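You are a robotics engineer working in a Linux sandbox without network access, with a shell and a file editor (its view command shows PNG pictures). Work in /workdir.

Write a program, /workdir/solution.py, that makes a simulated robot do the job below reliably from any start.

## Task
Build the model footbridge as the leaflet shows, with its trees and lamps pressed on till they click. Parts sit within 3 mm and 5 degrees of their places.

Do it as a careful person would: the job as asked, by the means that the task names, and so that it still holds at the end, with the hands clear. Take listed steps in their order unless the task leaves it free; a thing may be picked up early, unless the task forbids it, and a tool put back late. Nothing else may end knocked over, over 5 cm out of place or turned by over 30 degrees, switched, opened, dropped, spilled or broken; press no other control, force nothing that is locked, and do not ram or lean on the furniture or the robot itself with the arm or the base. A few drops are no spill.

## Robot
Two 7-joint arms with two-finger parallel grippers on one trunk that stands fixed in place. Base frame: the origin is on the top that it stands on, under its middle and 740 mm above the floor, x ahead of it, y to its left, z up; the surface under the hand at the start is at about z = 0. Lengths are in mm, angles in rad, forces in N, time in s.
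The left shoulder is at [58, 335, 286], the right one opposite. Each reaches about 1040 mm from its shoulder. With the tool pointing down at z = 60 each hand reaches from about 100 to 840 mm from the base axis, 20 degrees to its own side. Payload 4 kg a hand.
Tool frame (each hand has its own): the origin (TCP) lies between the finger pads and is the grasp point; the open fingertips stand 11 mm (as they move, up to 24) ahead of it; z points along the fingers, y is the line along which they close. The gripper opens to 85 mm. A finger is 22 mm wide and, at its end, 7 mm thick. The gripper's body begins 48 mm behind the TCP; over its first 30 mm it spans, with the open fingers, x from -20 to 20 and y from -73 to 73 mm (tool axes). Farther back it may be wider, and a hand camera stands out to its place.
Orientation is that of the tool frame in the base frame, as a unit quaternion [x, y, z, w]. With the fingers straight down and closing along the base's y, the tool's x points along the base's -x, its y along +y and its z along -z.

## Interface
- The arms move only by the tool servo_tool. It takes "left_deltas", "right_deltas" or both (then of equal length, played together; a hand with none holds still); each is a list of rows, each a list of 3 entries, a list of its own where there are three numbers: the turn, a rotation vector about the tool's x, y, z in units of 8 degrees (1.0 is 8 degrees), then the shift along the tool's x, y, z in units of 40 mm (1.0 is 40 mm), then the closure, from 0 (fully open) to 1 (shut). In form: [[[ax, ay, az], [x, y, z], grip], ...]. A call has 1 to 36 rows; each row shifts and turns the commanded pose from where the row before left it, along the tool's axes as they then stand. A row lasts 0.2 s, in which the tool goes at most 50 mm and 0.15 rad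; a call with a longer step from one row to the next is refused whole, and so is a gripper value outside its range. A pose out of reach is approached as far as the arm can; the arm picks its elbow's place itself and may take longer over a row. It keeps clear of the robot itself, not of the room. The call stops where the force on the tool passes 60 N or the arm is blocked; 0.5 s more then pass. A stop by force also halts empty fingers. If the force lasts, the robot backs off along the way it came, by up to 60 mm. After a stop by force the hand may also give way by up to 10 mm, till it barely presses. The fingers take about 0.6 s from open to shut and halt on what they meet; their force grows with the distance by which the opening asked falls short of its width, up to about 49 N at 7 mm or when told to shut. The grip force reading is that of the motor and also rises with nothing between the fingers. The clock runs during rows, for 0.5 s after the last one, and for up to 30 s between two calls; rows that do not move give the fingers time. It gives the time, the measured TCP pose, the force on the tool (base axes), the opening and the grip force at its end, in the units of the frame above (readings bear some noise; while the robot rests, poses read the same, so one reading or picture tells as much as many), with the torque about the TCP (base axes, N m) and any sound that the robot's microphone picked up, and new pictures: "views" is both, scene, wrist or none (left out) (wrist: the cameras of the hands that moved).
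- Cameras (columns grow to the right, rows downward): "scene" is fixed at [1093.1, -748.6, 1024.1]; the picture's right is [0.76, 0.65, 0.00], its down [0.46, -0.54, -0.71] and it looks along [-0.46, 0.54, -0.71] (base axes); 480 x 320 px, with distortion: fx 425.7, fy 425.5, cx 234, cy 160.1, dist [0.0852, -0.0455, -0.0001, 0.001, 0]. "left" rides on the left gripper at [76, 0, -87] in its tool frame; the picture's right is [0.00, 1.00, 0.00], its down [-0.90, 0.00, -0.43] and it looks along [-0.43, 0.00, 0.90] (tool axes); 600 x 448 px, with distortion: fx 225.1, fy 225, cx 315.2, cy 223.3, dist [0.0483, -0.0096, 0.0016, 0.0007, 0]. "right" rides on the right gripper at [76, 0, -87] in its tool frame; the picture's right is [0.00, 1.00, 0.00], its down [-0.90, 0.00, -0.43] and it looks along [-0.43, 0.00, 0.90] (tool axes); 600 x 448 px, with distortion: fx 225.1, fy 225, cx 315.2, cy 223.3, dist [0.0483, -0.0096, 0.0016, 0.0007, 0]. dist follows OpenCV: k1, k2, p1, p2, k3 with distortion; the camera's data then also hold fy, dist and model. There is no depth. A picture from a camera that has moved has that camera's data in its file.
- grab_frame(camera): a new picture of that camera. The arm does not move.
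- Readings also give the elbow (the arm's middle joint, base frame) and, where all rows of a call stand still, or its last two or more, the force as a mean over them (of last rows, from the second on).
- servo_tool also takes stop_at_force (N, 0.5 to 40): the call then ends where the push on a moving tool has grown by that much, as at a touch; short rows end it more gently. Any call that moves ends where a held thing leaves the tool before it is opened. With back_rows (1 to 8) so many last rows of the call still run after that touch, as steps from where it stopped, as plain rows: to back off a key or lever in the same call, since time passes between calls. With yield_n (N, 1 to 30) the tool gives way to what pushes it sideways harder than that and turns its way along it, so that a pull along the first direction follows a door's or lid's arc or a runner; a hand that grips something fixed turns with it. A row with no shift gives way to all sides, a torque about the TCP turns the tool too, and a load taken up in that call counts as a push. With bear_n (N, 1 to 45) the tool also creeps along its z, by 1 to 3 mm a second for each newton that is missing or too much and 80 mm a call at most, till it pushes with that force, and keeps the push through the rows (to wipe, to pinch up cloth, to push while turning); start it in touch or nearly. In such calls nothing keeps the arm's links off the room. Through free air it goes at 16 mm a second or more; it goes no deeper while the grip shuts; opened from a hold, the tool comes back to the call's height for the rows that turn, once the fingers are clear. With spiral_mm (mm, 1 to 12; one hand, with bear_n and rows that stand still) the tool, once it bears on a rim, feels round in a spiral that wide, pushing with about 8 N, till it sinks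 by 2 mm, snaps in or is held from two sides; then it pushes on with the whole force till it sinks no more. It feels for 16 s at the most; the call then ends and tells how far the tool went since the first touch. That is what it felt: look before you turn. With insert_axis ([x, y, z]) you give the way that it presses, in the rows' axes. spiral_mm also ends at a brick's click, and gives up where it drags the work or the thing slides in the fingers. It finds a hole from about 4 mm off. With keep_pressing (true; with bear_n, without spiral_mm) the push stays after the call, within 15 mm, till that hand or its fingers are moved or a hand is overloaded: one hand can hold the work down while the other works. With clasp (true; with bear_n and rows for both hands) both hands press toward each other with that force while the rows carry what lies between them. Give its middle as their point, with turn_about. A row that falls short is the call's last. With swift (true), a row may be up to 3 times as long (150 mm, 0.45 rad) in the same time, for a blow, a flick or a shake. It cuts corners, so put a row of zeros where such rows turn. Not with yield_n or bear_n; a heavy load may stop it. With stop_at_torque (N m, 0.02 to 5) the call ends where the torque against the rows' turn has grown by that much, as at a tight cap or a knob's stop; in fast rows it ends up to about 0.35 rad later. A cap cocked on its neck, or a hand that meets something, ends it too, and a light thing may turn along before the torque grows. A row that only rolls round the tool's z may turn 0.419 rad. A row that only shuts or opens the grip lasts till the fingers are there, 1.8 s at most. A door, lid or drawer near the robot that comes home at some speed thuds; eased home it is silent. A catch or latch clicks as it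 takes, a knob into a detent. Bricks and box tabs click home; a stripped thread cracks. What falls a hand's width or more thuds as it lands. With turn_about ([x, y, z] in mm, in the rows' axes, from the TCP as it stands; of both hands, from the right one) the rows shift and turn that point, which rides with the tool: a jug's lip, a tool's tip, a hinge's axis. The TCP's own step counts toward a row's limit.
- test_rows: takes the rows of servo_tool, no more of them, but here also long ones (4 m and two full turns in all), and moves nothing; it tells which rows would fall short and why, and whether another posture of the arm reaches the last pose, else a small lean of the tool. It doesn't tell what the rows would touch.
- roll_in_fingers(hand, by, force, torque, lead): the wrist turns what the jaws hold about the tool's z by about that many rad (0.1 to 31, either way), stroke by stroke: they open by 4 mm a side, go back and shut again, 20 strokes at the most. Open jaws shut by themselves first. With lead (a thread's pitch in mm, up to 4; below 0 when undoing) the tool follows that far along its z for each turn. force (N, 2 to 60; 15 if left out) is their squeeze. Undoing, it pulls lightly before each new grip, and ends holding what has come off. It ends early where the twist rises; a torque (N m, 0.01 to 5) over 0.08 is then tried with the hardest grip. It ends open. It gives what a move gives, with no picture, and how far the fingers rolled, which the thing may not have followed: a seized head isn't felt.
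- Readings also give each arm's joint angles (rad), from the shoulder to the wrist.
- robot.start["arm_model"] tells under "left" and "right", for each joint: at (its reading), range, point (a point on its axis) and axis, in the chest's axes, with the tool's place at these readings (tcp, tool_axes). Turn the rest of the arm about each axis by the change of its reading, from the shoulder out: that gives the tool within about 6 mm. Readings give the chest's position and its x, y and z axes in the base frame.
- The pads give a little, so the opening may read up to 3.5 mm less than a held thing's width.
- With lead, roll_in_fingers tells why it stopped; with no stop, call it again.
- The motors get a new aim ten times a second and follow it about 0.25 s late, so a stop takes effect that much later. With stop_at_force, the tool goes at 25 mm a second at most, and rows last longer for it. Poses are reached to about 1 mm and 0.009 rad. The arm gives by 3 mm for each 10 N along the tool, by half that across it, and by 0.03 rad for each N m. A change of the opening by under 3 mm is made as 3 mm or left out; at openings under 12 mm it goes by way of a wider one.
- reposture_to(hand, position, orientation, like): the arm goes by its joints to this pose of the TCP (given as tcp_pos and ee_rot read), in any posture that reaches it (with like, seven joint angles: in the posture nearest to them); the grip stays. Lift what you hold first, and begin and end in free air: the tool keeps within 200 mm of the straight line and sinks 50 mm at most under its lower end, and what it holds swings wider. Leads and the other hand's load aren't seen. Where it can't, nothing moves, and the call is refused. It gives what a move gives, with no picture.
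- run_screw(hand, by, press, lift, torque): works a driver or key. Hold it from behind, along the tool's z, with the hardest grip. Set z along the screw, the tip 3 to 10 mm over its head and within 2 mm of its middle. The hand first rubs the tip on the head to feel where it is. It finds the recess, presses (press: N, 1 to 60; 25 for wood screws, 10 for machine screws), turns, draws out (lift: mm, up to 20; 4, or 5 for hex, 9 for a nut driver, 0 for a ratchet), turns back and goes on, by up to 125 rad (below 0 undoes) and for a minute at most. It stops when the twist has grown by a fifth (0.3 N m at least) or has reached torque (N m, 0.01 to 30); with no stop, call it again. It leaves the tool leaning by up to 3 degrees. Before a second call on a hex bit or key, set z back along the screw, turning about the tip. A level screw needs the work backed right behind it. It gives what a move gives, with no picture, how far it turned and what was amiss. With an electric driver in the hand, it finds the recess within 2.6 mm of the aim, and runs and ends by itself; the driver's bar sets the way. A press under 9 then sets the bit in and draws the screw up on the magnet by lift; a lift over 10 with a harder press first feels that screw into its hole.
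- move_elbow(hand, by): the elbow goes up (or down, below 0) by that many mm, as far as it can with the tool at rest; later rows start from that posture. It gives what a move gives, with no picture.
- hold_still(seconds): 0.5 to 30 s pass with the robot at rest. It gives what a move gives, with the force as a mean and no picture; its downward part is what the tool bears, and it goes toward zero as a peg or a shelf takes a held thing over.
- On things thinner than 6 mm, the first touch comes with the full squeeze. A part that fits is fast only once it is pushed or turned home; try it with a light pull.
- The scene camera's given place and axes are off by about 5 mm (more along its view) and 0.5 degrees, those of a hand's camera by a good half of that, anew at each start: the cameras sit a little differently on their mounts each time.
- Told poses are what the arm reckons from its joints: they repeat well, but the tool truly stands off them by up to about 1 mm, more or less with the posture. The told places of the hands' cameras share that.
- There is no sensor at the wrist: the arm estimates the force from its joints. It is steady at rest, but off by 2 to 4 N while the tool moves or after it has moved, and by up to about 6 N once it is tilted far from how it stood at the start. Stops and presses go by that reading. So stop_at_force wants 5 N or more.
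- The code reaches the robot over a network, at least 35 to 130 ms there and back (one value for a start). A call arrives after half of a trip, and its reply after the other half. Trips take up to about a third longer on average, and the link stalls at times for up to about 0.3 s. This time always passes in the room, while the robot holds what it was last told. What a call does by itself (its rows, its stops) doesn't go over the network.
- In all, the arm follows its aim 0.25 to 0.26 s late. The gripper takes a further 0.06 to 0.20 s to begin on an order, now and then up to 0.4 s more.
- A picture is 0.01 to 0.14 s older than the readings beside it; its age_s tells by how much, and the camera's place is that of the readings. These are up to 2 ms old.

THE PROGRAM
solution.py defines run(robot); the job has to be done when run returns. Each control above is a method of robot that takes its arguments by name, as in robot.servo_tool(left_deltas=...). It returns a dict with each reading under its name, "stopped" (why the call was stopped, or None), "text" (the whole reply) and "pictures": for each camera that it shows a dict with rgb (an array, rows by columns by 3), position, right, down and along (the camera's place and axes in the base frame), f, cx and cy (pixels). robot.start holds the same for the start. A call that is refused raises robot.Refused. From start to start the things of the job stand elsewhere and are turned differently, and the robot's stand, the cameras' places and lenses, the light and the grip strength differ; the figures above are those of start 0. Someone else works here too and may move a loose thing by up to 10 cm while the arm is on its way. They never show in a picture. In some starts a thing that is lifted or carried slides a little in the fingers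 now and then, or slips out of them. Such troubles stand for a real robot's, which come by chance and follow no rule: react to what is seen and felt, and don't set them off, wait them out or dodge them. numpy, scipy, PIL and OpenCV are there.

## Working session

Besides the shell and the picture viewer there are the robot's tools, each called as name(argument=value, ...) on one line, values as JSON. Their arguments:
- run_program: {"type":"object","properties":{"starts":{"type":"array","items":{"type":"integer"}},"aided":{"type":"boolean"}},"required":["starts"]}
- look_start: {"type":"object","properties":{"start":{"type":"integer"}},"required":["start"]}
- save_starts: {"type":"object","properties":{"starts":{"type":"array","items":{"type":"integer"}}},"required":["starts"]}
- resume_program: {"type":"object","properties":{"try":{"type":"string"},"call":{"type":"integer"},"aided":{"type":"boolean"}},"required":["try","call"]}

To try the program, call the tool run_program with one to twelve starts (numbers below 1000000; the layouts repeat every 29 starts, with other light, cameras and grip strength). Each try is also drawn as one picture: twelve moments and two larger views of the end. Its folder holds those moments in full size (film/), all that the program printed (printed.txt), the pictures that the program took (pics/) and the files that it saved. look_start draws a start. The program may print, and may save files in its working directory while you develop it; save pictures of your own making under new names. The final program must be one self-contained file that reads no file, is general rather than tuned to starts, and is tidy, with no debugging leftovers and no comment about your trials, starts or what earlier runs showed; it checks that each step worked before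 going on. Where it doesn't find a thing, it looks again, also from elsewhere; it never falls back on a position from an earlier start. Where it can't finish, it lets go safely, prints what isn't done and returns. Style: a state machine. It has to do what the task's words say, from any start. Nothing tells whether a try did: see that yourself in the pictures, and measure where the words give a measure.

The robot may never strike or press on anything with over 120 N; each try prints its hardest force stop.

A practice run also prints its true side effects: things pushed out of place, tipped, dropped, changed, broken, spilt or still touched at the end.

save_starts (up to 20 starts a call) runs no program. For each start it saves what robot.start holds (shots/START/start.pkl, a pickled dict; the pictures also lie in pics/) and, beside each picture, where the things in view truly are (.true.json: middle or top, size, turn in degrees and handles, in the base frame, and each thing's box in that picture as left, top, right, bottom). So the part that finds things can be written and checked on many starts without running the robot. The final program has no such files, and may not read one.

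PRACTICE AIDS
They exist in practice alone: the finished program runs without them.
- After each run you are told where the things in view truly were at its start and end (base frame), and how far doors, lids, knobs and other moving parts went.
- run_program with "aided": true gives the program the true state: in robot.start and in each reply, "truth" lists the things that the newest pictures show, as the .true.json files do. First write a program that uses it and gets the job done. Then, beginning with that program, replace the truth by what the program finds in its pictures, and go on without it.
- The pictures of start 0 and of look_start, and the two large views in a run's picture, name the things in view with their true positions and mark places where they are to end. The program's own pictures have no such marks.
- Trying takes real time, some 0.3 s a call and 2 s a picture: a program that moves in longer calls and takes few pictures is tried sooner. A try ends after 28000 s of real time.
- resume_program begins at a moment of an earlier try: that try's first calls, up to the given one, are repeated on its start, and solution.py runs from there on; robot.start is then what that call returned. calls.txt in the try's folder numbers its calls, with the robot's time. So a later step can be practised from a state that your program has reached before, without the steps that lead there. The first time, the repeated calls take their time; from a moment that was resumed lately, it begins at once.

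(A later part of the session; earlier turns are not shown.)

```bash
cd /workdir && cat src/g_job.py
```

```text
# ---------------------------------------------------------------- the job

# Stops of a hand's tour over its half of the bench: along the baseboard, away from the robot, height, camera side.
TOUR = ((40, 10, 120, 180), (330, -10, 175, 180), (430, 50, 175, -90), (310, 50, 175, -90), (200, 50, 175, -90),
        (60, 0, 120, -90), (70, 0, 120, 0), (150, -20, 175, 0), (340, 130, 175, 0))
MOST_SETBACKS, MOST_TOURS = 14, 6


class State(Enum):
    LOCATE = auto()
    SURVEY = auto()
    CHOOSE = auto()
    APPROACH = auto()
    GRASP = auto()
    CARRY = auto()
    ALIGN = auto()
    SEAT = auto()
    PRESS = auto()
    RELEASE = auto()
    CHECK = auto()
    SET_ASIDE = auto()
    SEARCH = auto()
    RESURVEY = auto()
    INSPECT = auto()
    FINISH = auto()
    DONE = auto()


class Builder:
    """The state machine. Each state is a method that does its work and gives the next state."""

    def __init__(self, robot):
        self.robot, self.world = robot, World()
        self.arms = [Arm(robot, hand) for hand in ("right", "left")]
        self.planner = Planner(self.world, self.arms)
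        self.transfer = None
        self.setbacks = self.tours = self.inspections = 0

    def run(self):
        state = State.LOCATE
        while state is not State.DONE:
            state = getattr(self, state.name.lower())()

    # -------------------------------------------- helpers

    def setback(self, reason, state):
        """Goes on with a state after something has failed, unless too much has."""
        print("Setback:", reason)
        self.setbacks += 1
        return state if self.setbacks < MOST_SETBACKS else State.FINISH

    def lost(self, reason):
        self.world.forget(self.transfer.part)
        return self.setback(f"the {self.transfer.part.kind.name} {reason}", State.SEARCH)

    def has_slipped_out(self):
        job = self.transfer
        job.part.pose = job.arm.tool @ job.held
        if job.arm.width > max(job.grasp.width - 8, 2.5):
            return False
        job.arm.grip(job.release)
        self.world.levels = [*self.world.levels[:4], GROUND]
        return True

    def drive(self, arm, end, opening, transfer=None, any_posture=False):
        """Takes the first route to a pose that the robot expects to manage; tells whether the hand got there."""
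        paths = self.planner.routes(arm, None if any_posture else arm.joints, arm.aim, end, transfer, 120)
        path = next(filter(arm.can_run, itertools.islice(paths, 30 if any_posture else 4)), None)
        return bool(path) and arm.move(path, opening, rest=3)

    def park(self, arm):
        """Brings an empty hand home; only high over everything is its arm set right by the joints."""
        if apart(arm.tool, arm.home)[0] > 20 and not self.drive(arm, arm.home, OPEN):
            self.drive(arm, arm.home, OPEN, any_posture=True) or self.drive(arm, at_height(arm.aim, 300), OPEN, any_posture=True)
        if arm.tool[2, 3] > 290 and np.abs(arm.joints - arm.home_joints).max() > 0.35:
            arm.take_home_posture()
        return apart(arm.tool, arm.home)[0] <= 20

    def travel(self, arm, end, opening=None, transfer=None):
        """Brings a hand to a pose over everything that is in the way, with the other hand parked."""
        if not all(self.park(other) for other in self.arms if other is not arm):
            return False
        if self.drive(arm, end, opening, transfer):
            return True
        return transfer is None and self.park(arm) and self.drive(arm, end, opening)

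    def withdraw(self):
        """Opens the fingers round the part, and takes the hand back the way it came."""
        job = self.transfer
        job.arm.grip(job.release)
        job.arm.steer(job.arm.aim @ shift(0, 0, -job.grasp.standoff), step=12)

    def try_again(self, reason):
        """Lifts a part that didn't go home; after three tries it is gripped anew."""
        job = self.transfer
        job.tries += 1
        job.arm.steer(shift(0, 0, job.depth + 14 - job.offset(self.world)[1]) @ job.arm.aim, step=4)
        return self.setback(f"the {job.part.kind.name} {reason}", State.ALIGN if job.tries < 3 else State.SET_ASIDE)

    def nearest_arm(self, point):
        return min(self.arms, key=lambda arm: np.linalg.norm(arm.chain.shoulder - point))

    def look_at(self, arm, point, side, distance):
        """A list of the view of a point, which is empty if the hand can't get there."""
        pose = self.planner.viewpoint(arm, point, side, distance)
        return [arm.view()] if pose is not None and self.travel(arm, pose, OPEN) else []

    def tour(self, arm):
        """Views of an arm's half of the bench; each further tour stops at other points."""
        bench, stray = facing_robot(self.world.baseboard), min(self.tours, 3) * np.array([25, 25, 0, 20])
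        stops = TOUR + self.world.random.uniform(-1, 1, np.shape(TOUR)) * stray
        return [view for along, away, distance, side in stops
                for view in self.look_at(arm, carry(bench, (along * arm.side, -away, 0)),
                                         heading(-bench[:3, 1]) + side * arm.side, distance)]

    # -------------------------------------------- states that look

    def locate(self):
        """Finds the baseboard roughly, from where the hands stand and with the fixed camera."""
        scene = self.robot.grab_frame(camera="scene")["pictures"]["scene"]
        views = [arm.view() for arm in self.arms] + [View(scene, Mount(scene))]
        self.world.baseboard = find_flat(BASEBOARD, views, self.world.random, GROUND - 14)
        for arm in self.arms[::-1]:
            arm.take_home_posture()
        return State.SURVEY if self.world.baseboard is not None else self.setback("no baseboard in sight", State.LOCATE)

    def survey(self):
        """Each hand tours its half of the bench; its views set its camera right and show where the things are."""
        world, views = self.world, []
        for arm in self.arms:
            seen = self.tour(arm)
            if len(seen) < 4 or not world.calibrate(seen):
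                self.tours += 1
                return self.setback("the baseboard isn't where it seemed", State.LOCATE)
            views += seen
        self.tours += 1
        if not world.find_bench(views):
            return self.setback("the bench wasn't made out", State.SURVEY)
        self.planner.fence_in()
        world.find_missing(views)
        return State.CHOOSE

    def search(self):
        """Looks from all sides at the points where parts were lost."""
        world, views = self.world, []
        while world.traces:
            point = world.traces.pop()
            views += [view for side in (180, 90, 0, -90) for view in self.look_at(self.nearest_arm(point), point, side, 150)]
        world.review(views)
        world.find_missing(views)
        return State.CHOOSE

    def resurvey(self):
        """Tours the whole bench again."""
        world = self.world
        if self.tours >= MOST_TOURS:
            return State.FINISH
        views = [view for arm in self.arms for view in self.tour(arm)]
        self.tours += 1
        if not (world.track_baseboard(views) or world.refind_baseboard(views)):
            return self.setback("the baseboard is lost", State.RESURVEY)
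        world.review(views)
        world.find_missing(views)
        world.traces.clear()
        return State.CHOOSE

    def inspect(self):
        """Looks the finished model over; a part that has left its place is put back."""
        world, views = self.world, []
        self.inspections += 1
        for end in (1, -1):
            point = carry(world.baseboard, (125 * end, 0, 60))
            views += [view for side in (-90, 0, 90) for view in self.look_at(
                self.nearest_arm(point), point, heading(end * world.baseboard[:3, 0]) + side, 110)]
        if not (world.track_baseboard(views) or world.refind_baseboard(views)):
            return self.setback("the baseboard is lost", State.RESURVEY)
        views = world.anchored(views)
        for part in world.built()[::-1]:
            support = world.refit(part, views, 2, 1.5)
            if support is None or part.place.has_clicked or any(place.part for place in world.borne_by(part.place)):
                continue
            if support < 0.25:
                world.forget(part)
            elif not world.sits_in(part, part.place):
                world.take_out(part)
        return State.CHOOSE if world.open_places() and self.inspections < 3 else State.FINISH

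    # -------------------------------------------- states that move a part

    def choose(self):
        world, places = self.world, self.world.open_places()
        if world.traces:
            return State.SEARCH
        if not places:
            return State.INSPECT
        kind = places[0].kind
        self.transfer = self.planner.next_transfer(places)
        if self.transfer is None and self.setbacks % 2:
            self.transfer = self.planner.making_way(world.loose(kind))
        if self.transfer:
            return State.APPROACH
        for part in world.loose(kind):
            world.forget(part)
        return self.setback(f"no {kind.name} is to be had", State.SEARCH if world.traces else State.RESURVEY)

    def approach(self):
        """Brings the open hand before the part, and measures it from there."""
        world, job = self.world, self.transfer
        arm, part = job.arm, job.part
        if not self.travel(arm, job.before(), max(job.opening, 60)):
            self.planner.shun(arm, part.pose @ inverse(job.held))
            return self.setback(f"the {part.kind.name} wasn't reached", State.CHOOSE)
        views, screens = [arm.view()], world.screens(part)
        pose = settle(part.kind, views, part.pose, [TABLE_TOP, BOARD_TOP, GROUND], screens)
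        if edge_support(views, part.kind.shape, pose, screens)[0] < 0.38:
            return self.lost("isn't where it was")
        distance, angle = part.kind.mismatch(pose, part.pose)
        part.pose = pose
        world.review(views, part)
        if world.traces or distance > 5 or angle > 8:
            return self.setback("things have moved", State.CHOOSE)
        return State.GRASP

    def grasp(self):
        """Moves in on the part, grips it, looks how it sits, and lifts it."""
        job = self.transfer
        arm, part, screens = job.arm, job.part, self.world.screens(job.part)
        tool = part.pose @ inverse(job.held)
        arm.steer(job.before(), job.opening)
        if arm.feel((tool - arm.aim)[:3, 3], 8, 4) and apart(arm.tool, tool)[0] > 2.5:
            arm.steer(job.before(), step=12)
            self.planner.shun(arm, tool)
            return self.lost("was not free to be taken")
        arm.move([], job.grasp.width + 3.5, rest=1)
        arm.grip(0)
        view = arm.view()
        support, job.held = fit_hold(view, part.kind, inverse(arm.tool) @ part.pose, screens)
        if abs(arm.width - job.grasp.width) > 4.5 or support < 0.3:
            self.withdraw()
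            self.planner.shun(arm, tool)
            return self.lost("was missed")
        job.marks = Marks(view, part.kind, job.held, screens)
        arm.move(sweep(arm.aim, shift(0, 0, 21) @ arm.aim, step=5))
        return self.lost("slipped out") if self.has_slipped_out() else State.CARRY

    def carry(self):
        job = self.transfer
        arrived = self.travel(job.arm, job.hover(self.world), transfer=job)
        if self.has_slipped_out():
            return self.lost("slipped out")
        if not arrived:
            self.planner.shun(job.arm, job.hover(self.world, -job.depth))
            return self.setback("the way was blocked", State.SET_ASIDE)
        return State.ALIGN

    def align(self):
        """Measures the held part and its place in one picture, and brings the one over the other."""
        world, job = self.world, self.transfer
        arm, part, view, screens = job.arm, job.part, job.arm.view(), world.screens(job.part)
        slid = job.marks.slide(view, job.held, screens, world.random)
        support, job.held = fit_hold(view, part.kind, job.held if slid is None else slid, screens)
        if self.has_slipped_out():
            return self.lost("slipped out")
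        if job.place and support < 0.3:
            return self.setback(f"the {part.kind.name} can't be made out in the hand", State.SET_ASIDE)
        if job.place and not world.track_baseboard([view]):
            arm.steer(shift(0, 0, 90) @ arm.aim)
            part.pose = arm.tool @ job.held
            found = world.refind_baseboard([arm.view()])
            return self.setback("the baseboard has moved", State.CARRY if found else State.SET_ASIDE)
        for holder in dict(job.place.holds if job.place else ()):
            world.refit(holder.part, [view], (0.4, 0.02, 0.2), (0.1, 0.4, 0.05))
        if slid is not None:
            grasp = Grasp(part.kind, job.held, job.grasp.width, 0, True)
            fits = not job.place or self.planner.visit(arm, part, job.goal(world), grasp, RELEASES)
            return self.setback(f"the {part.kind.name} slid in the fingers", State.CARRY if fits else State.SET_ASIDE)
        arm.steer(job.hover(world, 3))
        return State.SEAT

    def seat(self):
        """Lowers the part till it bears; on a rim it is lifted and tried again, then with a feel for the hole."""
        world, job = self.world, self.transfer
        arm, rim = job.arm, job.depth - 3.5
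        arm.sounds = ""
        arm.feel(-(job.depth + 12) * Z, 7, 1.5)
        if self.has_slipped_out():
            return self.lost("slipped out")
        if not job.place:
            return State.RELEASE
        if job.offset(world)[1] > rim and job.tries > 0:
            arm.bear(10, spiral_mm=2 + job.tries)
        height = job.offset(world)[1]
        if job.place.needs_click and (height < 3.3 or arm.heard_click):
            return State.PRESS
        if not job.place.needs_click and height < rim:
            if height > 1.8:
                arm.feel(-(height + 8) * Z, 18, 1.0)
            if job.offset(world)[1] < 1.8 or job.tries > 0:
                return State.RELEASE
        return self.try_again("stood on a rim")

    def press(self):
        """Presses a tree or a lamp on, harder each time, till it clicks or gives way in the fingers."""
        job = self.transfer
        arm, start = job.arm, job.arm.tool
        for force in (20, 30, 40, 45):
            if arm.heard_click or apart(arm.tool, start)[0] > 4:
                break
            if force < 45:
                arm.feel(-(4 + 0.45 * force) * Z, force, 1.0)
            else:
                arm.bear(force)
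        job.place.has_clicked = arm.heard_click
        return State.RELEASE if job.place.has_clicked else self.try_again("didn't click")

    def release(self):
        job = self.transfer
        job.part.pose = job.arm.tool @ job.held
        self.withdraw()
        job.arm.grip(max(job.release, 60))
        return State.CHECK

    def check(self):
        """Looks whether the part stays where it was let go; one that is to carry others is measured from two sides."""
        world, job = self.world, self.transfer
        arm, part, place, views = job.arm, job.part, job.place, [job.arm.view()]
        if place and not world.track_baseboard(views):
            world.refind_baseboard(views)
        part.pose = job.goal(world)
        if place and world.borne_by(place):
            side = attitude(arm.tool)[1]
            for swing in sorted((-90, 90), key=lambda swing: abs(arm.joints[6] - np.radians(swing))):
                views += world.anchored(self.look_at(arm, part.middle, side + swing, 90)) if len(views) < 2 else []
            for holder in dict(place.holds):
                world.refit(holder.part, views, (0.4, 0.1, 0.3), (0.6, 0.5, 0.2))
        support = world.refit(part, views, (2, 1, 2), (1.5, 1.5, 0.7)) or 0
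        if not (place and place.has_clicked):
            if support < 0.35:
                return self.lost("didn't stay")
            if place and not world.sits_in(part, place):
                return self.setback(f"the {part.kind.name} isn't home", State.CHOOSE)
        if place:
            world.build_in(part, place)
            self.setbacks = 0
        return State.CHOOSE

    def set_aside(self):
        """Takes the held part to a free spot, so that it can be gripped anew."""
        job = self.transfer
        job.part.pose = job.arm.tool @ job.held
        end = self.planner.resting_spot(job)
        if end is None:
            job.arm.feel(-400 * Z, 7, 4)
            job.place, job.end = None, job.arm.tool @ job.held
            return State.RELEASE
        job.place, job.end = None, end
        return State.CARRY

    def finish(self):
        """Sets down what a hand still holds, takes both hands away, and tells how far the job got."""
        for arm in self.arms:
            if arm.opening == 0:
                arm.feel(-400 * Z, 7, 4)
                self.withdraw()
            self.park(arm)
        undone = [place.kind.name for place in self.world.places if not place.is_done]
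        print("Not in place: " + ", ".join(undone) if undone else "The footbridge is built.")
        return State.DONE


def run(robot):
    Builder(robot).run()
```

```bash
cd /workdir && cat src/a_geom.py src/b_kit.py
```

```text
import copy
import heapq
import itertools
from enum import Enum, auto
from functools import cached_property, lru_cache

import cv2
import numpy as np
from scipy.spatial import ConvexHull, cKDTree
from scipy.spatial.transform import Rotation

X, Y, Z = np.eye(3)


# ---------------------------------------------------------------- rigid motions (4 x 4, mm)

def frame(rotation=None, place=(0, 0, 0)):
    pose = np.eye(4)
    if rotation is not None:
        pose[:3, :3] = rotation
    pose[:3, 3] = place
    return pose


def shift(*place):
    return frame(None, place if len(place) == 3 else place[0])


def turn(axis, degrees):
    return frame(Rotation.from_rotvec(np.radians(degrees) * np.asarray(axis, float)).as_matrix())


def twist(vector):
    """The motion made of a rotation vector and a shift."""
    return frame(cv2.Rodrigues(np.array(vector[:3], float))[0], vector[3:])


def rotvec(rotation):
    return Rotation.from_matrix(rotation[:3, :3]).as_rotvec()


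def inverse(pose):
    return frame(pose[:3, :3].T, -pose[:3, :3].T @ pose[:3, 3])


def carry(pose, points):
    return np.asarray(points, float) @ pose[:3, :3].T + pose[:3, 3]


def unit(vector):
    vector = np.asarray(vector, float)
    return vector / np.maximum(np.linalg.norm(vector, axis=-1, keepdims=True), 1e-9)


def angle_between(a, b):
    return float(np.degrees(np.arccos(np.clip(unit(a) @ unit(b), -1, 1))))


def heading(vector):
    return float(np.degrees(np.arctan2(vector[1], vector[0])))


def apart(a, b):
    """Distance (mm) and angle (degrees) between two poses."""
    cosine = (np.sum(a[:3, :3] * b[:3, :3]) - 1) / 2
    return float(np.linalg.norm(a[:3, 3] - b[:3, 3])), float(np.degrees(np.arccos(np.clip(cosine, -1, 1))))


def aligning(a, b):
    """The smallest turn that takes direction a to direction b."""
    axis = np.cross(unit(a), unit(b))
    if np.linalg.norm(axis) < 1e-6:
        axis = np.cross(a, X if abs(unit(a)[0]) < 0.9 else Y)
    return turn(unit(axis), angle_between(a, b))


def blend(a, b, share):
    """The pose that lies a share of the way from a to b."""
    step = inverse(a) @ b
    return a @ twist(share * np.concatenate([rotvec(step), step[:3, 3]]))


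# ---------------------------------------------------------------- shapes

class Piece:
    """A convex body of one paint."""

    def __init__(self, corners, paint=None):
        corners = np.asarray(corners, float)
        hull = ConvexHull(corners)
        planes = np.unique(np.round(hull.equations, 5), axis=0)
        self.corners = corners[hull.vertices]
        self.normals, self.offsets = planes[:, :3], planes[:, 3]
        self.facets = np.hstack([corners[hull.simplices].reshape(-1, 9), hull.equations[:, :3]])
        self.middle = (corners.min(0) + corners.max(0)) / 2
        self.radius = np.linalg.norm(corners - self.middle, axis=1).max()
        self.paint = paint

    def distance(self, points):
        """Distance to the farthest face plane: below zero inside."""
        return (points @ self.normals.T + self.offsets).max(1)

    def hides(self, points, eye, grown):
        """Whether the piece, grown by a margin, lies between each point and the eye."""
        start = points @ self.normals.T + self.offsets - grown
        rate = self.normals @ eye + self.offsets - grown - start
        rate[np.abs(rate) < 1e-9] = 1e-9
        crossing = -start / rate
        enter = np.where(rate < 0, crossing, 0).max(1)
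        leave = np.where(rate > 0, crossing, 1).min(1)
        return enter < leave


class Shape:
    """A union of convex pieces, with samples of the edges and faces that show in a picture."""

    def __init__(self, paint=None, step=2.0):
        self.paint, self.step = paint, step
        self.pieces, self.creases, self.lines, self.rings, self.bends = [], [], [], [], []

    def painted(self, paint):
        """Sets the paint of the pieces that are added from here on."""
        self.paint = paint
        return self

    def samples(self, a, b):
        count = max(1, int(round(np.linalg.norm(b - a) / self.step)))
        points = a + np.outer((np.arange(count) + 0.5) / count, b - a)
        return np.hstack([points, np.tile(unit(b - a), (count, 1))])

    def solid(self, corners):
        self.pieces.append(Piece(corners, self.paint))
        return self

    def prism(self, outline, y0, y1, edges=True):
        """A convex outline in x and z, drawn out along y."""
        near = np.array([[x, y0, z] for x, z in outline], float)
        far = near + (y1 - y0) * Y
        for i in range(len(near) if edges else 0):
            self.creases += [self.samples(near[i - 1], near[i]), self.samples(far[i - 1], far[i]),
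                             self.samples(near[i], far[i])]
        return self.solid(np.vstack([near, far]))

    def box(self, x0, x1, y0, y1, z0, z1, edges=True):
        return self.prism([(x0, z0), (x1, z0), (x1, z1), (x0, z1)], y0, y1, edges)

    def bar(self, a, b, breadth, thickness):
        """A strut between two points in x and z."""
        a, b = np.array(a, float), np.array(b, float)
        side = unit([a[1] - b[1], b[0] - a[0]]) * breadth / 2
        return self.prism([a - side, b - side, b + side, a + side], -thickness / 2, thickness / 2)

    def lathe(self, profile, x=0.0, y=0.0, rims=(), sides=12):
        """A convex body of revolution about an upright axis; the profile lists (radius, z)."""
        slopes = [unit([z1 - z0, r0 - r1]) for (r0, z0), (r1, z1) in zip(profile, profile[1:])]
        for (r0, z0), (r1, z1), slope in zip(profile, profile[1:], slopes):
            count = max(1, int(round(np.hypot(r1 - r0, z1 - z0) / min(self.step, 1.5))))
            for t in (np.arange(count) + 0.5) / count:
                self.rings.append([x, y, z0 + t * (z1 - z0), r0 + t * (r1 - r0), *slope])
        for i, (radius, z) in enumerate(profile):
            if i in rims:
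                self.circle(x, y, z, radius)
            elif 0 < i < len(slopes):
                rim = self.circle(x, y, z, radius).lines.pop()
                self.bends += list(np.hstack([rim] + [np.cross(rim[:, 3:], Z) * out + up * Z for out, up in slopes[i - 1:i + 1]]))
        angles = np.arange(sides) * 2 * np.pi / sides
        return self.solid([[x + r * np.cos(a), y + r * np.sin(a), z] for r, z in profile for a in angles])

    def peg(self, x, y, z, radius, height):
        return self.lathe([(radius, z), (radius, z + height - 2), (radius - 1, z + height)], x, y, (2,), 6)

    def circle(self, x, y, z, radius):
        count = max(12, int(2 * np.pi * radius / min(self.step, 1.2)))
        angles = np.arange(count) * 2 * np.pi / count
        cos, sin, zero = np.cos(angles), np.sin(angles), np.zeros(count)
        self.lines.append(np.stack([x + radius * cos, y + radius * sin, z + zero, -sin, cos, zero], 1))
        return self

    def line(self, corners):
        corners = np.array(corners, float)
        self.lines += [self.samples(a, b) for a, b in zip(corners, corners[1:])]
        return self

    def rectangle(self, x0, x1, y0, y1, z):
        return self.line([(x0, y0, z), (x1, y0, z), (x1, y1, z), (x0, y1, z), (x0, y0, z)])

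    def finish(self):
        """Drops the seams between pieces and gathers the samples."""
        self.corners = np.vstack([piece.corners for piece in self.pieces])
        self.normals = np.vstack([piece.normals for piece in self.pieces])
        self.offsets = np.concatenate([piece.offsets for piece in self.pieces])
        self.first_corners = np.cumsum([0] + [len(piece.corners) for piece in self.pieces[:-1]])
        self.first_planes = np.cumsum([0] + [len(piece.offsets) for piece in self.pieces[:-1]])
        self.middle = (self.corners.min(0) + self.corners.max(0)) / 2
        self.radius = np.linalg.norm(self.corners - self.middle, axis=1).max()
        edges = list(self.lines)
        if self.creases:
            creases = np.vstack(self.creases)
            points, along = creases[:, :3], creases[:, 3:]
            first = unit(np.cross(along, [0.31, 0.57, 0.76]))
            second = np.cross(along, first)
            filled = sum(self.distance(points + 0.1 * (np.cos(a) * first + np.sin(a) * second)) < 0
                         for a in np.arange(16) * np.pi / 8 + 0.05)
            edges.append(creases[(filled < 7) | ((filled > 9) & (filled < 14))])
        edges = np.vstack(edges) if edges else np.zeros((0, 6))
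        self.edges = edges[self.distance(edges[:, :3]) > -0.1]
        self.rings, self.bends = np.reshape(self.rings, (-1, 6)), np.reshape(self.bends, (-1, 12))
        return self

    @cached_property
    def skin(self):
        """Evenly spread points of the painted surface, with their normals and paints."""
        painted = [piece for piece in self.pieces if piece.paint]
        facets = np.vstack([piece.facets for piece in painted])
        paints = np.concatenate([[piece.paint] * len(piece.facets) for piece in painted])
        a, b, c, normals = np.split(facets, 4, 1)
        areas = np.linalg.norm(np.cross(b - a, c - a), axis=1)
        random = np.random.default_rng(0)
        chosen = random.choice(len(areas), 8000, p=areas / areas.sum())
        low, high = np.sort(random.random((2, len(chosen), 1)), 0)
        points = a[chosen] * low + b[chosen] * (high - low) + c[chosen] * (1 - high)
        outside = self.distance(points + 0.2 * normals[chosen]) > 0.1
        points, chosen = points[outside], chosen[outside]
        marks = np.hstack([points, 0.15 * self.radius * normals[chosen]])
        kept, nearest = [], np.full(len(points), np.inf)
        for _ in range(160):
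            kept.append(nearest.argmax())
            nearest = np.minimum(nearest, np.linalg.norm(marks - marks[kept[-1]], axis=1))
        cells = cKDTree(marks[kept]).query(marks)[1]
        middles = [np.mean(marks[cells == i], 0) for i in range(len(kept))]
        kept = cKDTree(marks).query(middles)[1]
        shares = np.bincount(cells) / len(cells)
        return points[kept], normals[chosen[kept]] * shares[:, None], paints[chosen[kept]]

    def distance(self, points):
        return np.maximum.reduceat(points @ self.normals.T + self.offsets, self.first_planes, 1).min(1)

    def parted_from(self, other, pose):
        """For each pair of pieces, how far a face of this shape parts them; pose is the other's in this frame."""
        heights = self.normals @ carry(pose, other.corners).T + self.offsets[:, None]
        return np.maximum.reduceat(np.minimum.reduceat(heights, other.first_corners, 1), self.first_planes, 0)

    def hides(self, points, eye, grown):
        hidden = np.zeros(len(points), bool)
        rays = unit(points - eye)
        for piece in self.pieces:
            to_piece = piece.middle - eye
            near = ~hidden & (to_piece @ to_piece - (rays @ to_piece) ** 2 < (piece.radius + 2 * abs(grown)) ** 2)
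            if near.any():
                hidden[near] = piece.hides(points[near], eye, grown)
        return hidden

    def outline(self, eye):
        """Points and directions of the edges and round flanks that are seen from the eye."""
        below, above = (np.sum(self.bends[:, i:i + 3] * (eye - self.bends[:, :3]), 1) for i in (6, 9))
        found = [self.edges, self.bends[below * above < 0, :6]]
        if len(self.rings):
            x, y, z, radius, outward, upward = self.rings.T
            cosine = (radius * outward - upward * (eye[2] - z)) / (outward * np.hypot(eye[0] - x, eye[1] - y) + 1e-9)
            for sign in (-1, 1):
                angle = np.arctan2(eye[1] - y, eye[0] - x) + sign * np.arccos(np.clip(cosine, -1, 1))
                cos, sin = np.cos(angle), np.sin(angle)
                points = np.stack([x + radius * cos, y + radius * sin, z], 1)
                normals = np.stack([outward * cos, outward * sin, upward], 1)
                found.append(np.hstack([points, unit(np.cross(normals, points - eye))])[np.abs(cosine) < 0.98])
        found = np.vstack(found)
        found = found[~self.hides(found[:, :3], eye, -0.06)]
        return found[:, :3], found[:, 3:]


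def gap(shape, pose, others, most=30.0):
    """A lower bound on the distance from a placed shape to other placed shapes, up to a limit."""
    middle, back = carry(pose, shape.middle), inverse(pose)
    for other, other_pose in others:
        if np.linalg.norm(carry(other_pose, other.middle) - middle) < shape.radius + other.radius + most:
            between = back @ other_pose
            parted = shape.parted_from(other, between)
            if parted.min() < most:
                most = min(most, np.maximum(parted, other.parted_from(shape, inverse(between)).T).min())
    return most


def overlap(shape, pose, others):
    """How deep the surface of a placed shape reaches into other placed shapes."""
    points = carry(pose, np.vstack([shape.skin[0], shape.corners]))
    return max([-other.distance(carry(inverse(other_pose), points)).min() for other, other_pose in others] + [0])


# ---------------------------------------------------------------- the hand

def fingertip(width):
    """How far the fingertips stand ahead of the TCP at an opening."""
    return -33 + np.sqrt(57.5 ** 2 - (width / 2 - 5.7) ** 2)


@lru_cache(maxsize=None)
def gripper_shape(width, whole=False):
    """The fingers and the palm in the tool frame; whole adds the camera and the wrist."""
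    shape = Shape()
    half, tip = width / 2, fingertip(width)
    knuckle = 68 - 0.11 * (85 - width), -87 + 0.39 * (85 - width)
    links = [(11, [(half, tip), (half + 7.5, tip), (half + 7.5, tip - 38), (half, tip - 38)]),
             (8, [(half + 7, tip - 3), (half + 13, tip - 20), (half + 15, tip - 48), (half + 2, tip - 48)]),
             (19.5, [(half + 2, tip - 39), (half + 13, tip - 39), (half + 15, tip - 46), (half + 1, tip - 46),
                     (6, -78), (20, -84)]),
             (14, [(half + 8, tip - 42), (half + 31, tip - 46), (half + 33, tip - 54), (half + 8, tip - 54)]),
             (14, [(half + 19, tip - 48), (half + 32, tip - 48), knuckle, (knuckle[0], knuckle[1] - 8), (25, -90)])]
    for (reach, outline), sign in itertools.product(links, (-1, 1)):
        shape.solid([[x, sign * y, z] for x in (-reach, reach) for y, z in outline])
    shape.lathe([(38, -92), (38, -78), (30, -58)])
    if whole:
        shape.lathe([(50, -360), (50, -140), (42, -92)]).box(40, 102, -24, 24, -128, -72, edges=False)
    return shape.finish()


# ---------------------------------------------------------------- the kit

TABLE_TOP, BOARD_TOP, GROUND = 0.0, 12.0, 28.0
SLOT_DEPTH, TRUSS_PEG = 11.0, 70.0
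LEAFLET_RIDGE = (-193, -216, 268), (-193, 216, 268)


def table_shape():
    return Shape().box(-1500, 1500, -1500, 1500, -50, 0, edges=False).finish()


def robot_shape():
    """The robot's post and the pedestals of its arms."""
    shape = Shape().lathe([(45, 0), (45, 600)], sides=8)
    for side in (-1, 1):
        shape.lathe([(55, 0), (55, 340)], 60, 330 * side, sides=8)
    return shape.finish()


def board_shape():
    shape = Shape(None, 6.0).box(-400, 400, -160, 160, -12, 0, edges=False).rectangle(-400, 400, -160, 160, 0)
    for x in (-365, -310):
        shape.box(x - 9, x + 9, -42, 82, 0, 9, edges=False)
    for x in (175, 230, 290, 360):
        shape.lathe([(4, 0), (4, 10)], x, -100, sides=6)
    return shape.finish()


def board_look():
    """The board is known by its rim against the table."""
    shape = Shape()
    for side, (paint, reach, z) in itertools.product((-1, 1), (("board", -30, 0), ("table", 30, -12))):
        shape.painted(paint).box(-400, 400, side * 160, side * (160 + reach), z - 0.1, z, edges=False)
        shape.box(side * 400, side * (400 + 2 * reach), -160, 160, z - 0.1, z, edges=False)
    return shape.finish()


def leaflet_shape():
    """The leaflet on its stand; its origin is the middle of its lower edge, and it faces along x."""
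    shape = Shape(None, 6.0).prism([(-195, 0), (3, 0), (-193, 268)], -228, 228, edges=False)
    return shape.line([LEAFLET_RIDGE[0], (3, -216, 0), (3, 216, 0), LEAFLET_RIDGE[1]]).finish()


def leaflet_look():
    """The leaflet is known by its lower part against the table."""
    shape, low = Shape("grey"), [(3, 0), (2.9, 0), (-41, 60)]
    shape.prism(low, -216, 216, edges=False).painted("table").box(3, 28, -216, 216, 0, 0.1, edges=False)
    return shape.prism(low, -276, -216, edges=False).prism(low, 216, 276, edges=False).finish()


def baseboard_shape():
    """The baseboard with its pegs and its print; its top is at z = 0."""
    shape = Shape(None, 3.0).box(-200, 200, -70, 70, -14, 0, edges=False).rectangle(-200, 200, -70, 70, 0)
    shape.painted("water").box(-54, 54, -70, 70, -1, 0, edges=False)
    across = np.linspace(-66, 66, 45)
    for end, period, phase in ((-1, 20, 0.64), (1, 20.5, 4.92)):
        for bank in (55.9, 69):
            shape.line([(end * bank + 7.2 * np.sin(y / period + phase), y, 0) for y in across])
        shape.line([(end * x, y, 0) for x, y in ((200, -20), (120, -20), (120, 20), (200, 20))]).painted("grass")
        for x0, x1, y0, y1 in ((70, 120, -70, 70), (120, 200, -70, -20), (120, 200, 20, 70)):
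            shape.box(end * x0, end * x1, y0, y1, -1, 0, edges=False)
        shape.painted(None)
        for x, y, radius, height in ((105, -17, 3, 10), (105, 17, 3, 10), (137, 0, 3, 8), (165, 0, 3, 8),
                                     (160, 53, 4, 10), (170, -53, 3, 10)):
            shape.peg(end * x, y, 0, radius, height)
    return shape.finish()


def pier_shape():
    shape = Shape("grey", 1.5).box(-15, 15, -29, 29, 0, 36).circle(0, 17, 0, 3.6).circle(0, -17, 0, 3.6)
    return shape.painted(None).peg(0, 0, 36, 3, 12.3).finish()


def deck_shape():
    shape = Shape("wood").box(-125, 125, -29, 29, 0, 15)
    for side in (-1, 1):
        shape.circle(105 * side, 0, 15, 3.6).circle(105 * side, 0, 0, 3.6)
        shape.rectangle(-119.6, 119.6, 18.15 * side, 26.6 * side, 15)
    return shape.finish()


def stair_shape():
    shape = Shape("wood", 1.5)
    for i in range(6):
        shape.box(10 * i - 30, 30, -17, 17, 8.5 * i, 8.5 * i + 8.5)
    return shape.circle(20, 0, 0, 3.5).circle(-8, 0, 0, 3.5).finish()


def truss_shape():
    shape = Shape("red").box(-118, 118, -3, 3, 2, 17).box(-83, 83, -3, 3, 67, 76)
    shape.box(-116.5, 116.5, -1.5, 1.5, 0, 2, edges=False)
    for x in (-78, -39, 0, 39, 78):
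        shape.bar((x, 16), (x, 68), 4, 4)
    for end in (-1, 1):
        shape.bar((115.5 * end, 13), (81 * end, 70), 6, 5.4)
        for x in (0, 39):
            shape.bar(((x - 1) * end, 14), ((x + 40) * end, 70), 3, 3)
    shape.painted(None)
    for x in (-TRUSS_PEG, 0, TRUSS_PEG):
        shape.peg(x, 0, 76, 2, 9.3)
    return shape.finish()


def beam_shape():
    shape = Shape("white", 1.0).box(-7, 7, -29, 29, 0, 9)
    for y, z in itertools.product((-22.3, 22.3), (0, 9)):
        shape.circle(0, y, z, 2.6)
    return shape.finish()


def tree_shape():
    shape = Shape("clay", 1.0).lathe([(11, 0), (11, 11), (4.1, 16)], rims=(0, 1)).lathe([(4, 16), (4, 27.5)], sides=6)
    crown = [(5, 27.3), (12.3, 33), (14.7, 41), (15.2, 51), (15.1, 62), (13, 72), (9.4, 81), (3, 90)]
    return shape.painted("leaf").lathe(crown).finish()


def lamp_shape():
    shape = Shape("black", 1.0).lathe([(9, 0), (9, 15.8), (3, 22)], rims=(0, 1))
    shape.lathe([(2.6, 22), (2.6, 64.3)], sides=6).lathe([(8, 78), (2, 84)], rims=(0,))
    return shape.painted("glass").lathe([(5, 64.3), (7.4, 78)]).finish()


class Kind:
    """A sort of thing: its shape, how it may lie, and where it may be pinched.

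    rests lists the directions in its own frame that may point up, the proper one first. A pinch is a point, the
    line of closing, the width there, and a cost; one with a cost of REGRIP or more only serves to stand it up.
    """

    def __init__(self, name, shape, rests=(Z,), symmetry=2, pinches=(), look=None):
        self.name, self.shape, self.pinches, self.look = name, shape, pinches, look or shape
        self.rests = [aligning(np.array(up, float), Z) for up in rests]
        self.is_round = symmetry > 2
        self.twins = [turn(Z, 360 * i / symmetry) for i in range(symmetry)]

    def mismatch(self, a, b):
        """Distance and angle between two poses that show the same as soon as they differ by a symmetry."""
        distance = np.linalg.norm(carry(a, self.shape.middle) - carry(b, self.shape.middle))
        if self.is_round:
            return distance, angle_between(a[:3, 2], b[:3, 2])
        return distance, min(apart(a @ twin, b)[1] for twin in self.twins)

    def lowest(self, pose):
        return carry(pose, self.shape.corners)[:, 2].min()


REGRIP = 50
TABLE = table_shape()
ROBOT = robot_shape()
LABEL = Shape().box(-386, -274, -156, -138, 0, 0.1, edges=False).finish()
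BOARD = Kind("project board", board_shape(), look=board_look())
LEAFLET = Kind("leaflet", leaflet_shape(), symmetry=1, look=leaflet_look())
BASEBOARD = Kind("baseboard", baseboard_shape())
PIER = Kind("pier", pier_shape(), (Z, X, Y), 2, [((0, 0, 24), X, 30, 0), ((0, 0, 24), Y, 58, 12)])
DECK = Kind("deck", deck_shape(), (Z, Y, -Z), 2, [((0, 0, 8.5), Y, 58, 0)])
STAIR = Kind("stair", stair_shape(), (Z, Y, -Y, -X, (0.65, 0, -0.76)), 1,
             [((14, 0, 24), Y, 34, 0), ((19, 0, 28), Y, 34, 6), ((6, 0, 18), Y, 34, 10)]
             + [((5 * i, 0, 8.5 * i + 14.3), X, 60 - 10 * i, REGRIP + abs(i - 2)) for i in range(5)])
TRUSS = Kind("truss", truss_shape(), (Z, Y), 2, [((0, 0, 66), Y, 6, 0)])
BEAM = Kind("cross beam", beam_shape(), (Z, X), 2, [((0, 0, 5), Y, 58, 0), ((0, 0, 5), X, 14, 6)]
            + [((x, 0, z), Y, 58, cost) for x, z, cost in ((6, 5, 15), (-6, 5, 15), (0, 8, 25))])
TREE = Kind("tree", tree_shape(), (Z, X, (1, 0, 0.09)), 12, [((0, 0, 55), Y, 30, 0)])
LAMP = Kind("lamp", lamp_shape(), (Z, X), 12, [((0, 0, 76), Y, 16, 0), ((0, 0, 14), Y, 18, REGRIP)])


class Place:
    """Where a part belongs, in the baseboard's frame, and how deep it sinks onto its pegs or into its slot.

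    holds lists two points at which other parts carry it, each with the place of that part; play is how far it may
    stand off them, along the bridge and across it.
    """

    def __init__(self, kind, pose, depth, holds=(), play=(0.2, 0.2)):
        self.kind, self.pose, self.depth, self.holds, self.play = kind, pose, depth, holds, np.array([*play, 0])
        self.part = None
        self.needs_click, self.has_clicked = kind in (TREE, LAMP), False

    @property
    def is_done(self):
        return self.part is not None and self.has_clicked == self.needs_click


def leaflet_steps():
    """The places of each step of the leaflet, in its order."""
    ends = (1, -1)
    piers = [Place(PIER, shift(105 * end, 0, 0), 10) for end in ends]
    deck = Place(DECK, shift(0, 0, 36), 12, [(pier, carry(pier.pose, (0, 0, 46))) for pier in piers], (0.4, 0.4))
    stairs = [Place(STAIR, shift(157 * end, 0, 0) @ turn(Z, 90 + 90 * end), 8) for end in ends]
    trusses = [Place(TRUSS, shift(0, 22.3 * side, 51 - SLOT_DEPTH), SLOT_DEPTH,
                     [(deck, (100 * end, 22.3 * side, 51)) for end in ends], (0.8, 0.2)) for side in ends]
    beams = [Place(BEAM, shift(x, 0, 127 - SLOT_DEPTH), 10,
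                   [(truss, carry(truss.pose, (x, 0, 83))) for truss in trusses]) for x in (0, TRUSS_PEG, -TRUSS_PEG)]
    trees = [Place(TREE, shift(160 * end, 53, 0), 10) for end in ends]
    lamps = [Place(LAMP, shift(170 * end, -53, 0), 10) for end in ends]
    return [piers, [deck], stairs, trusses, beams, trees, lamps]
```

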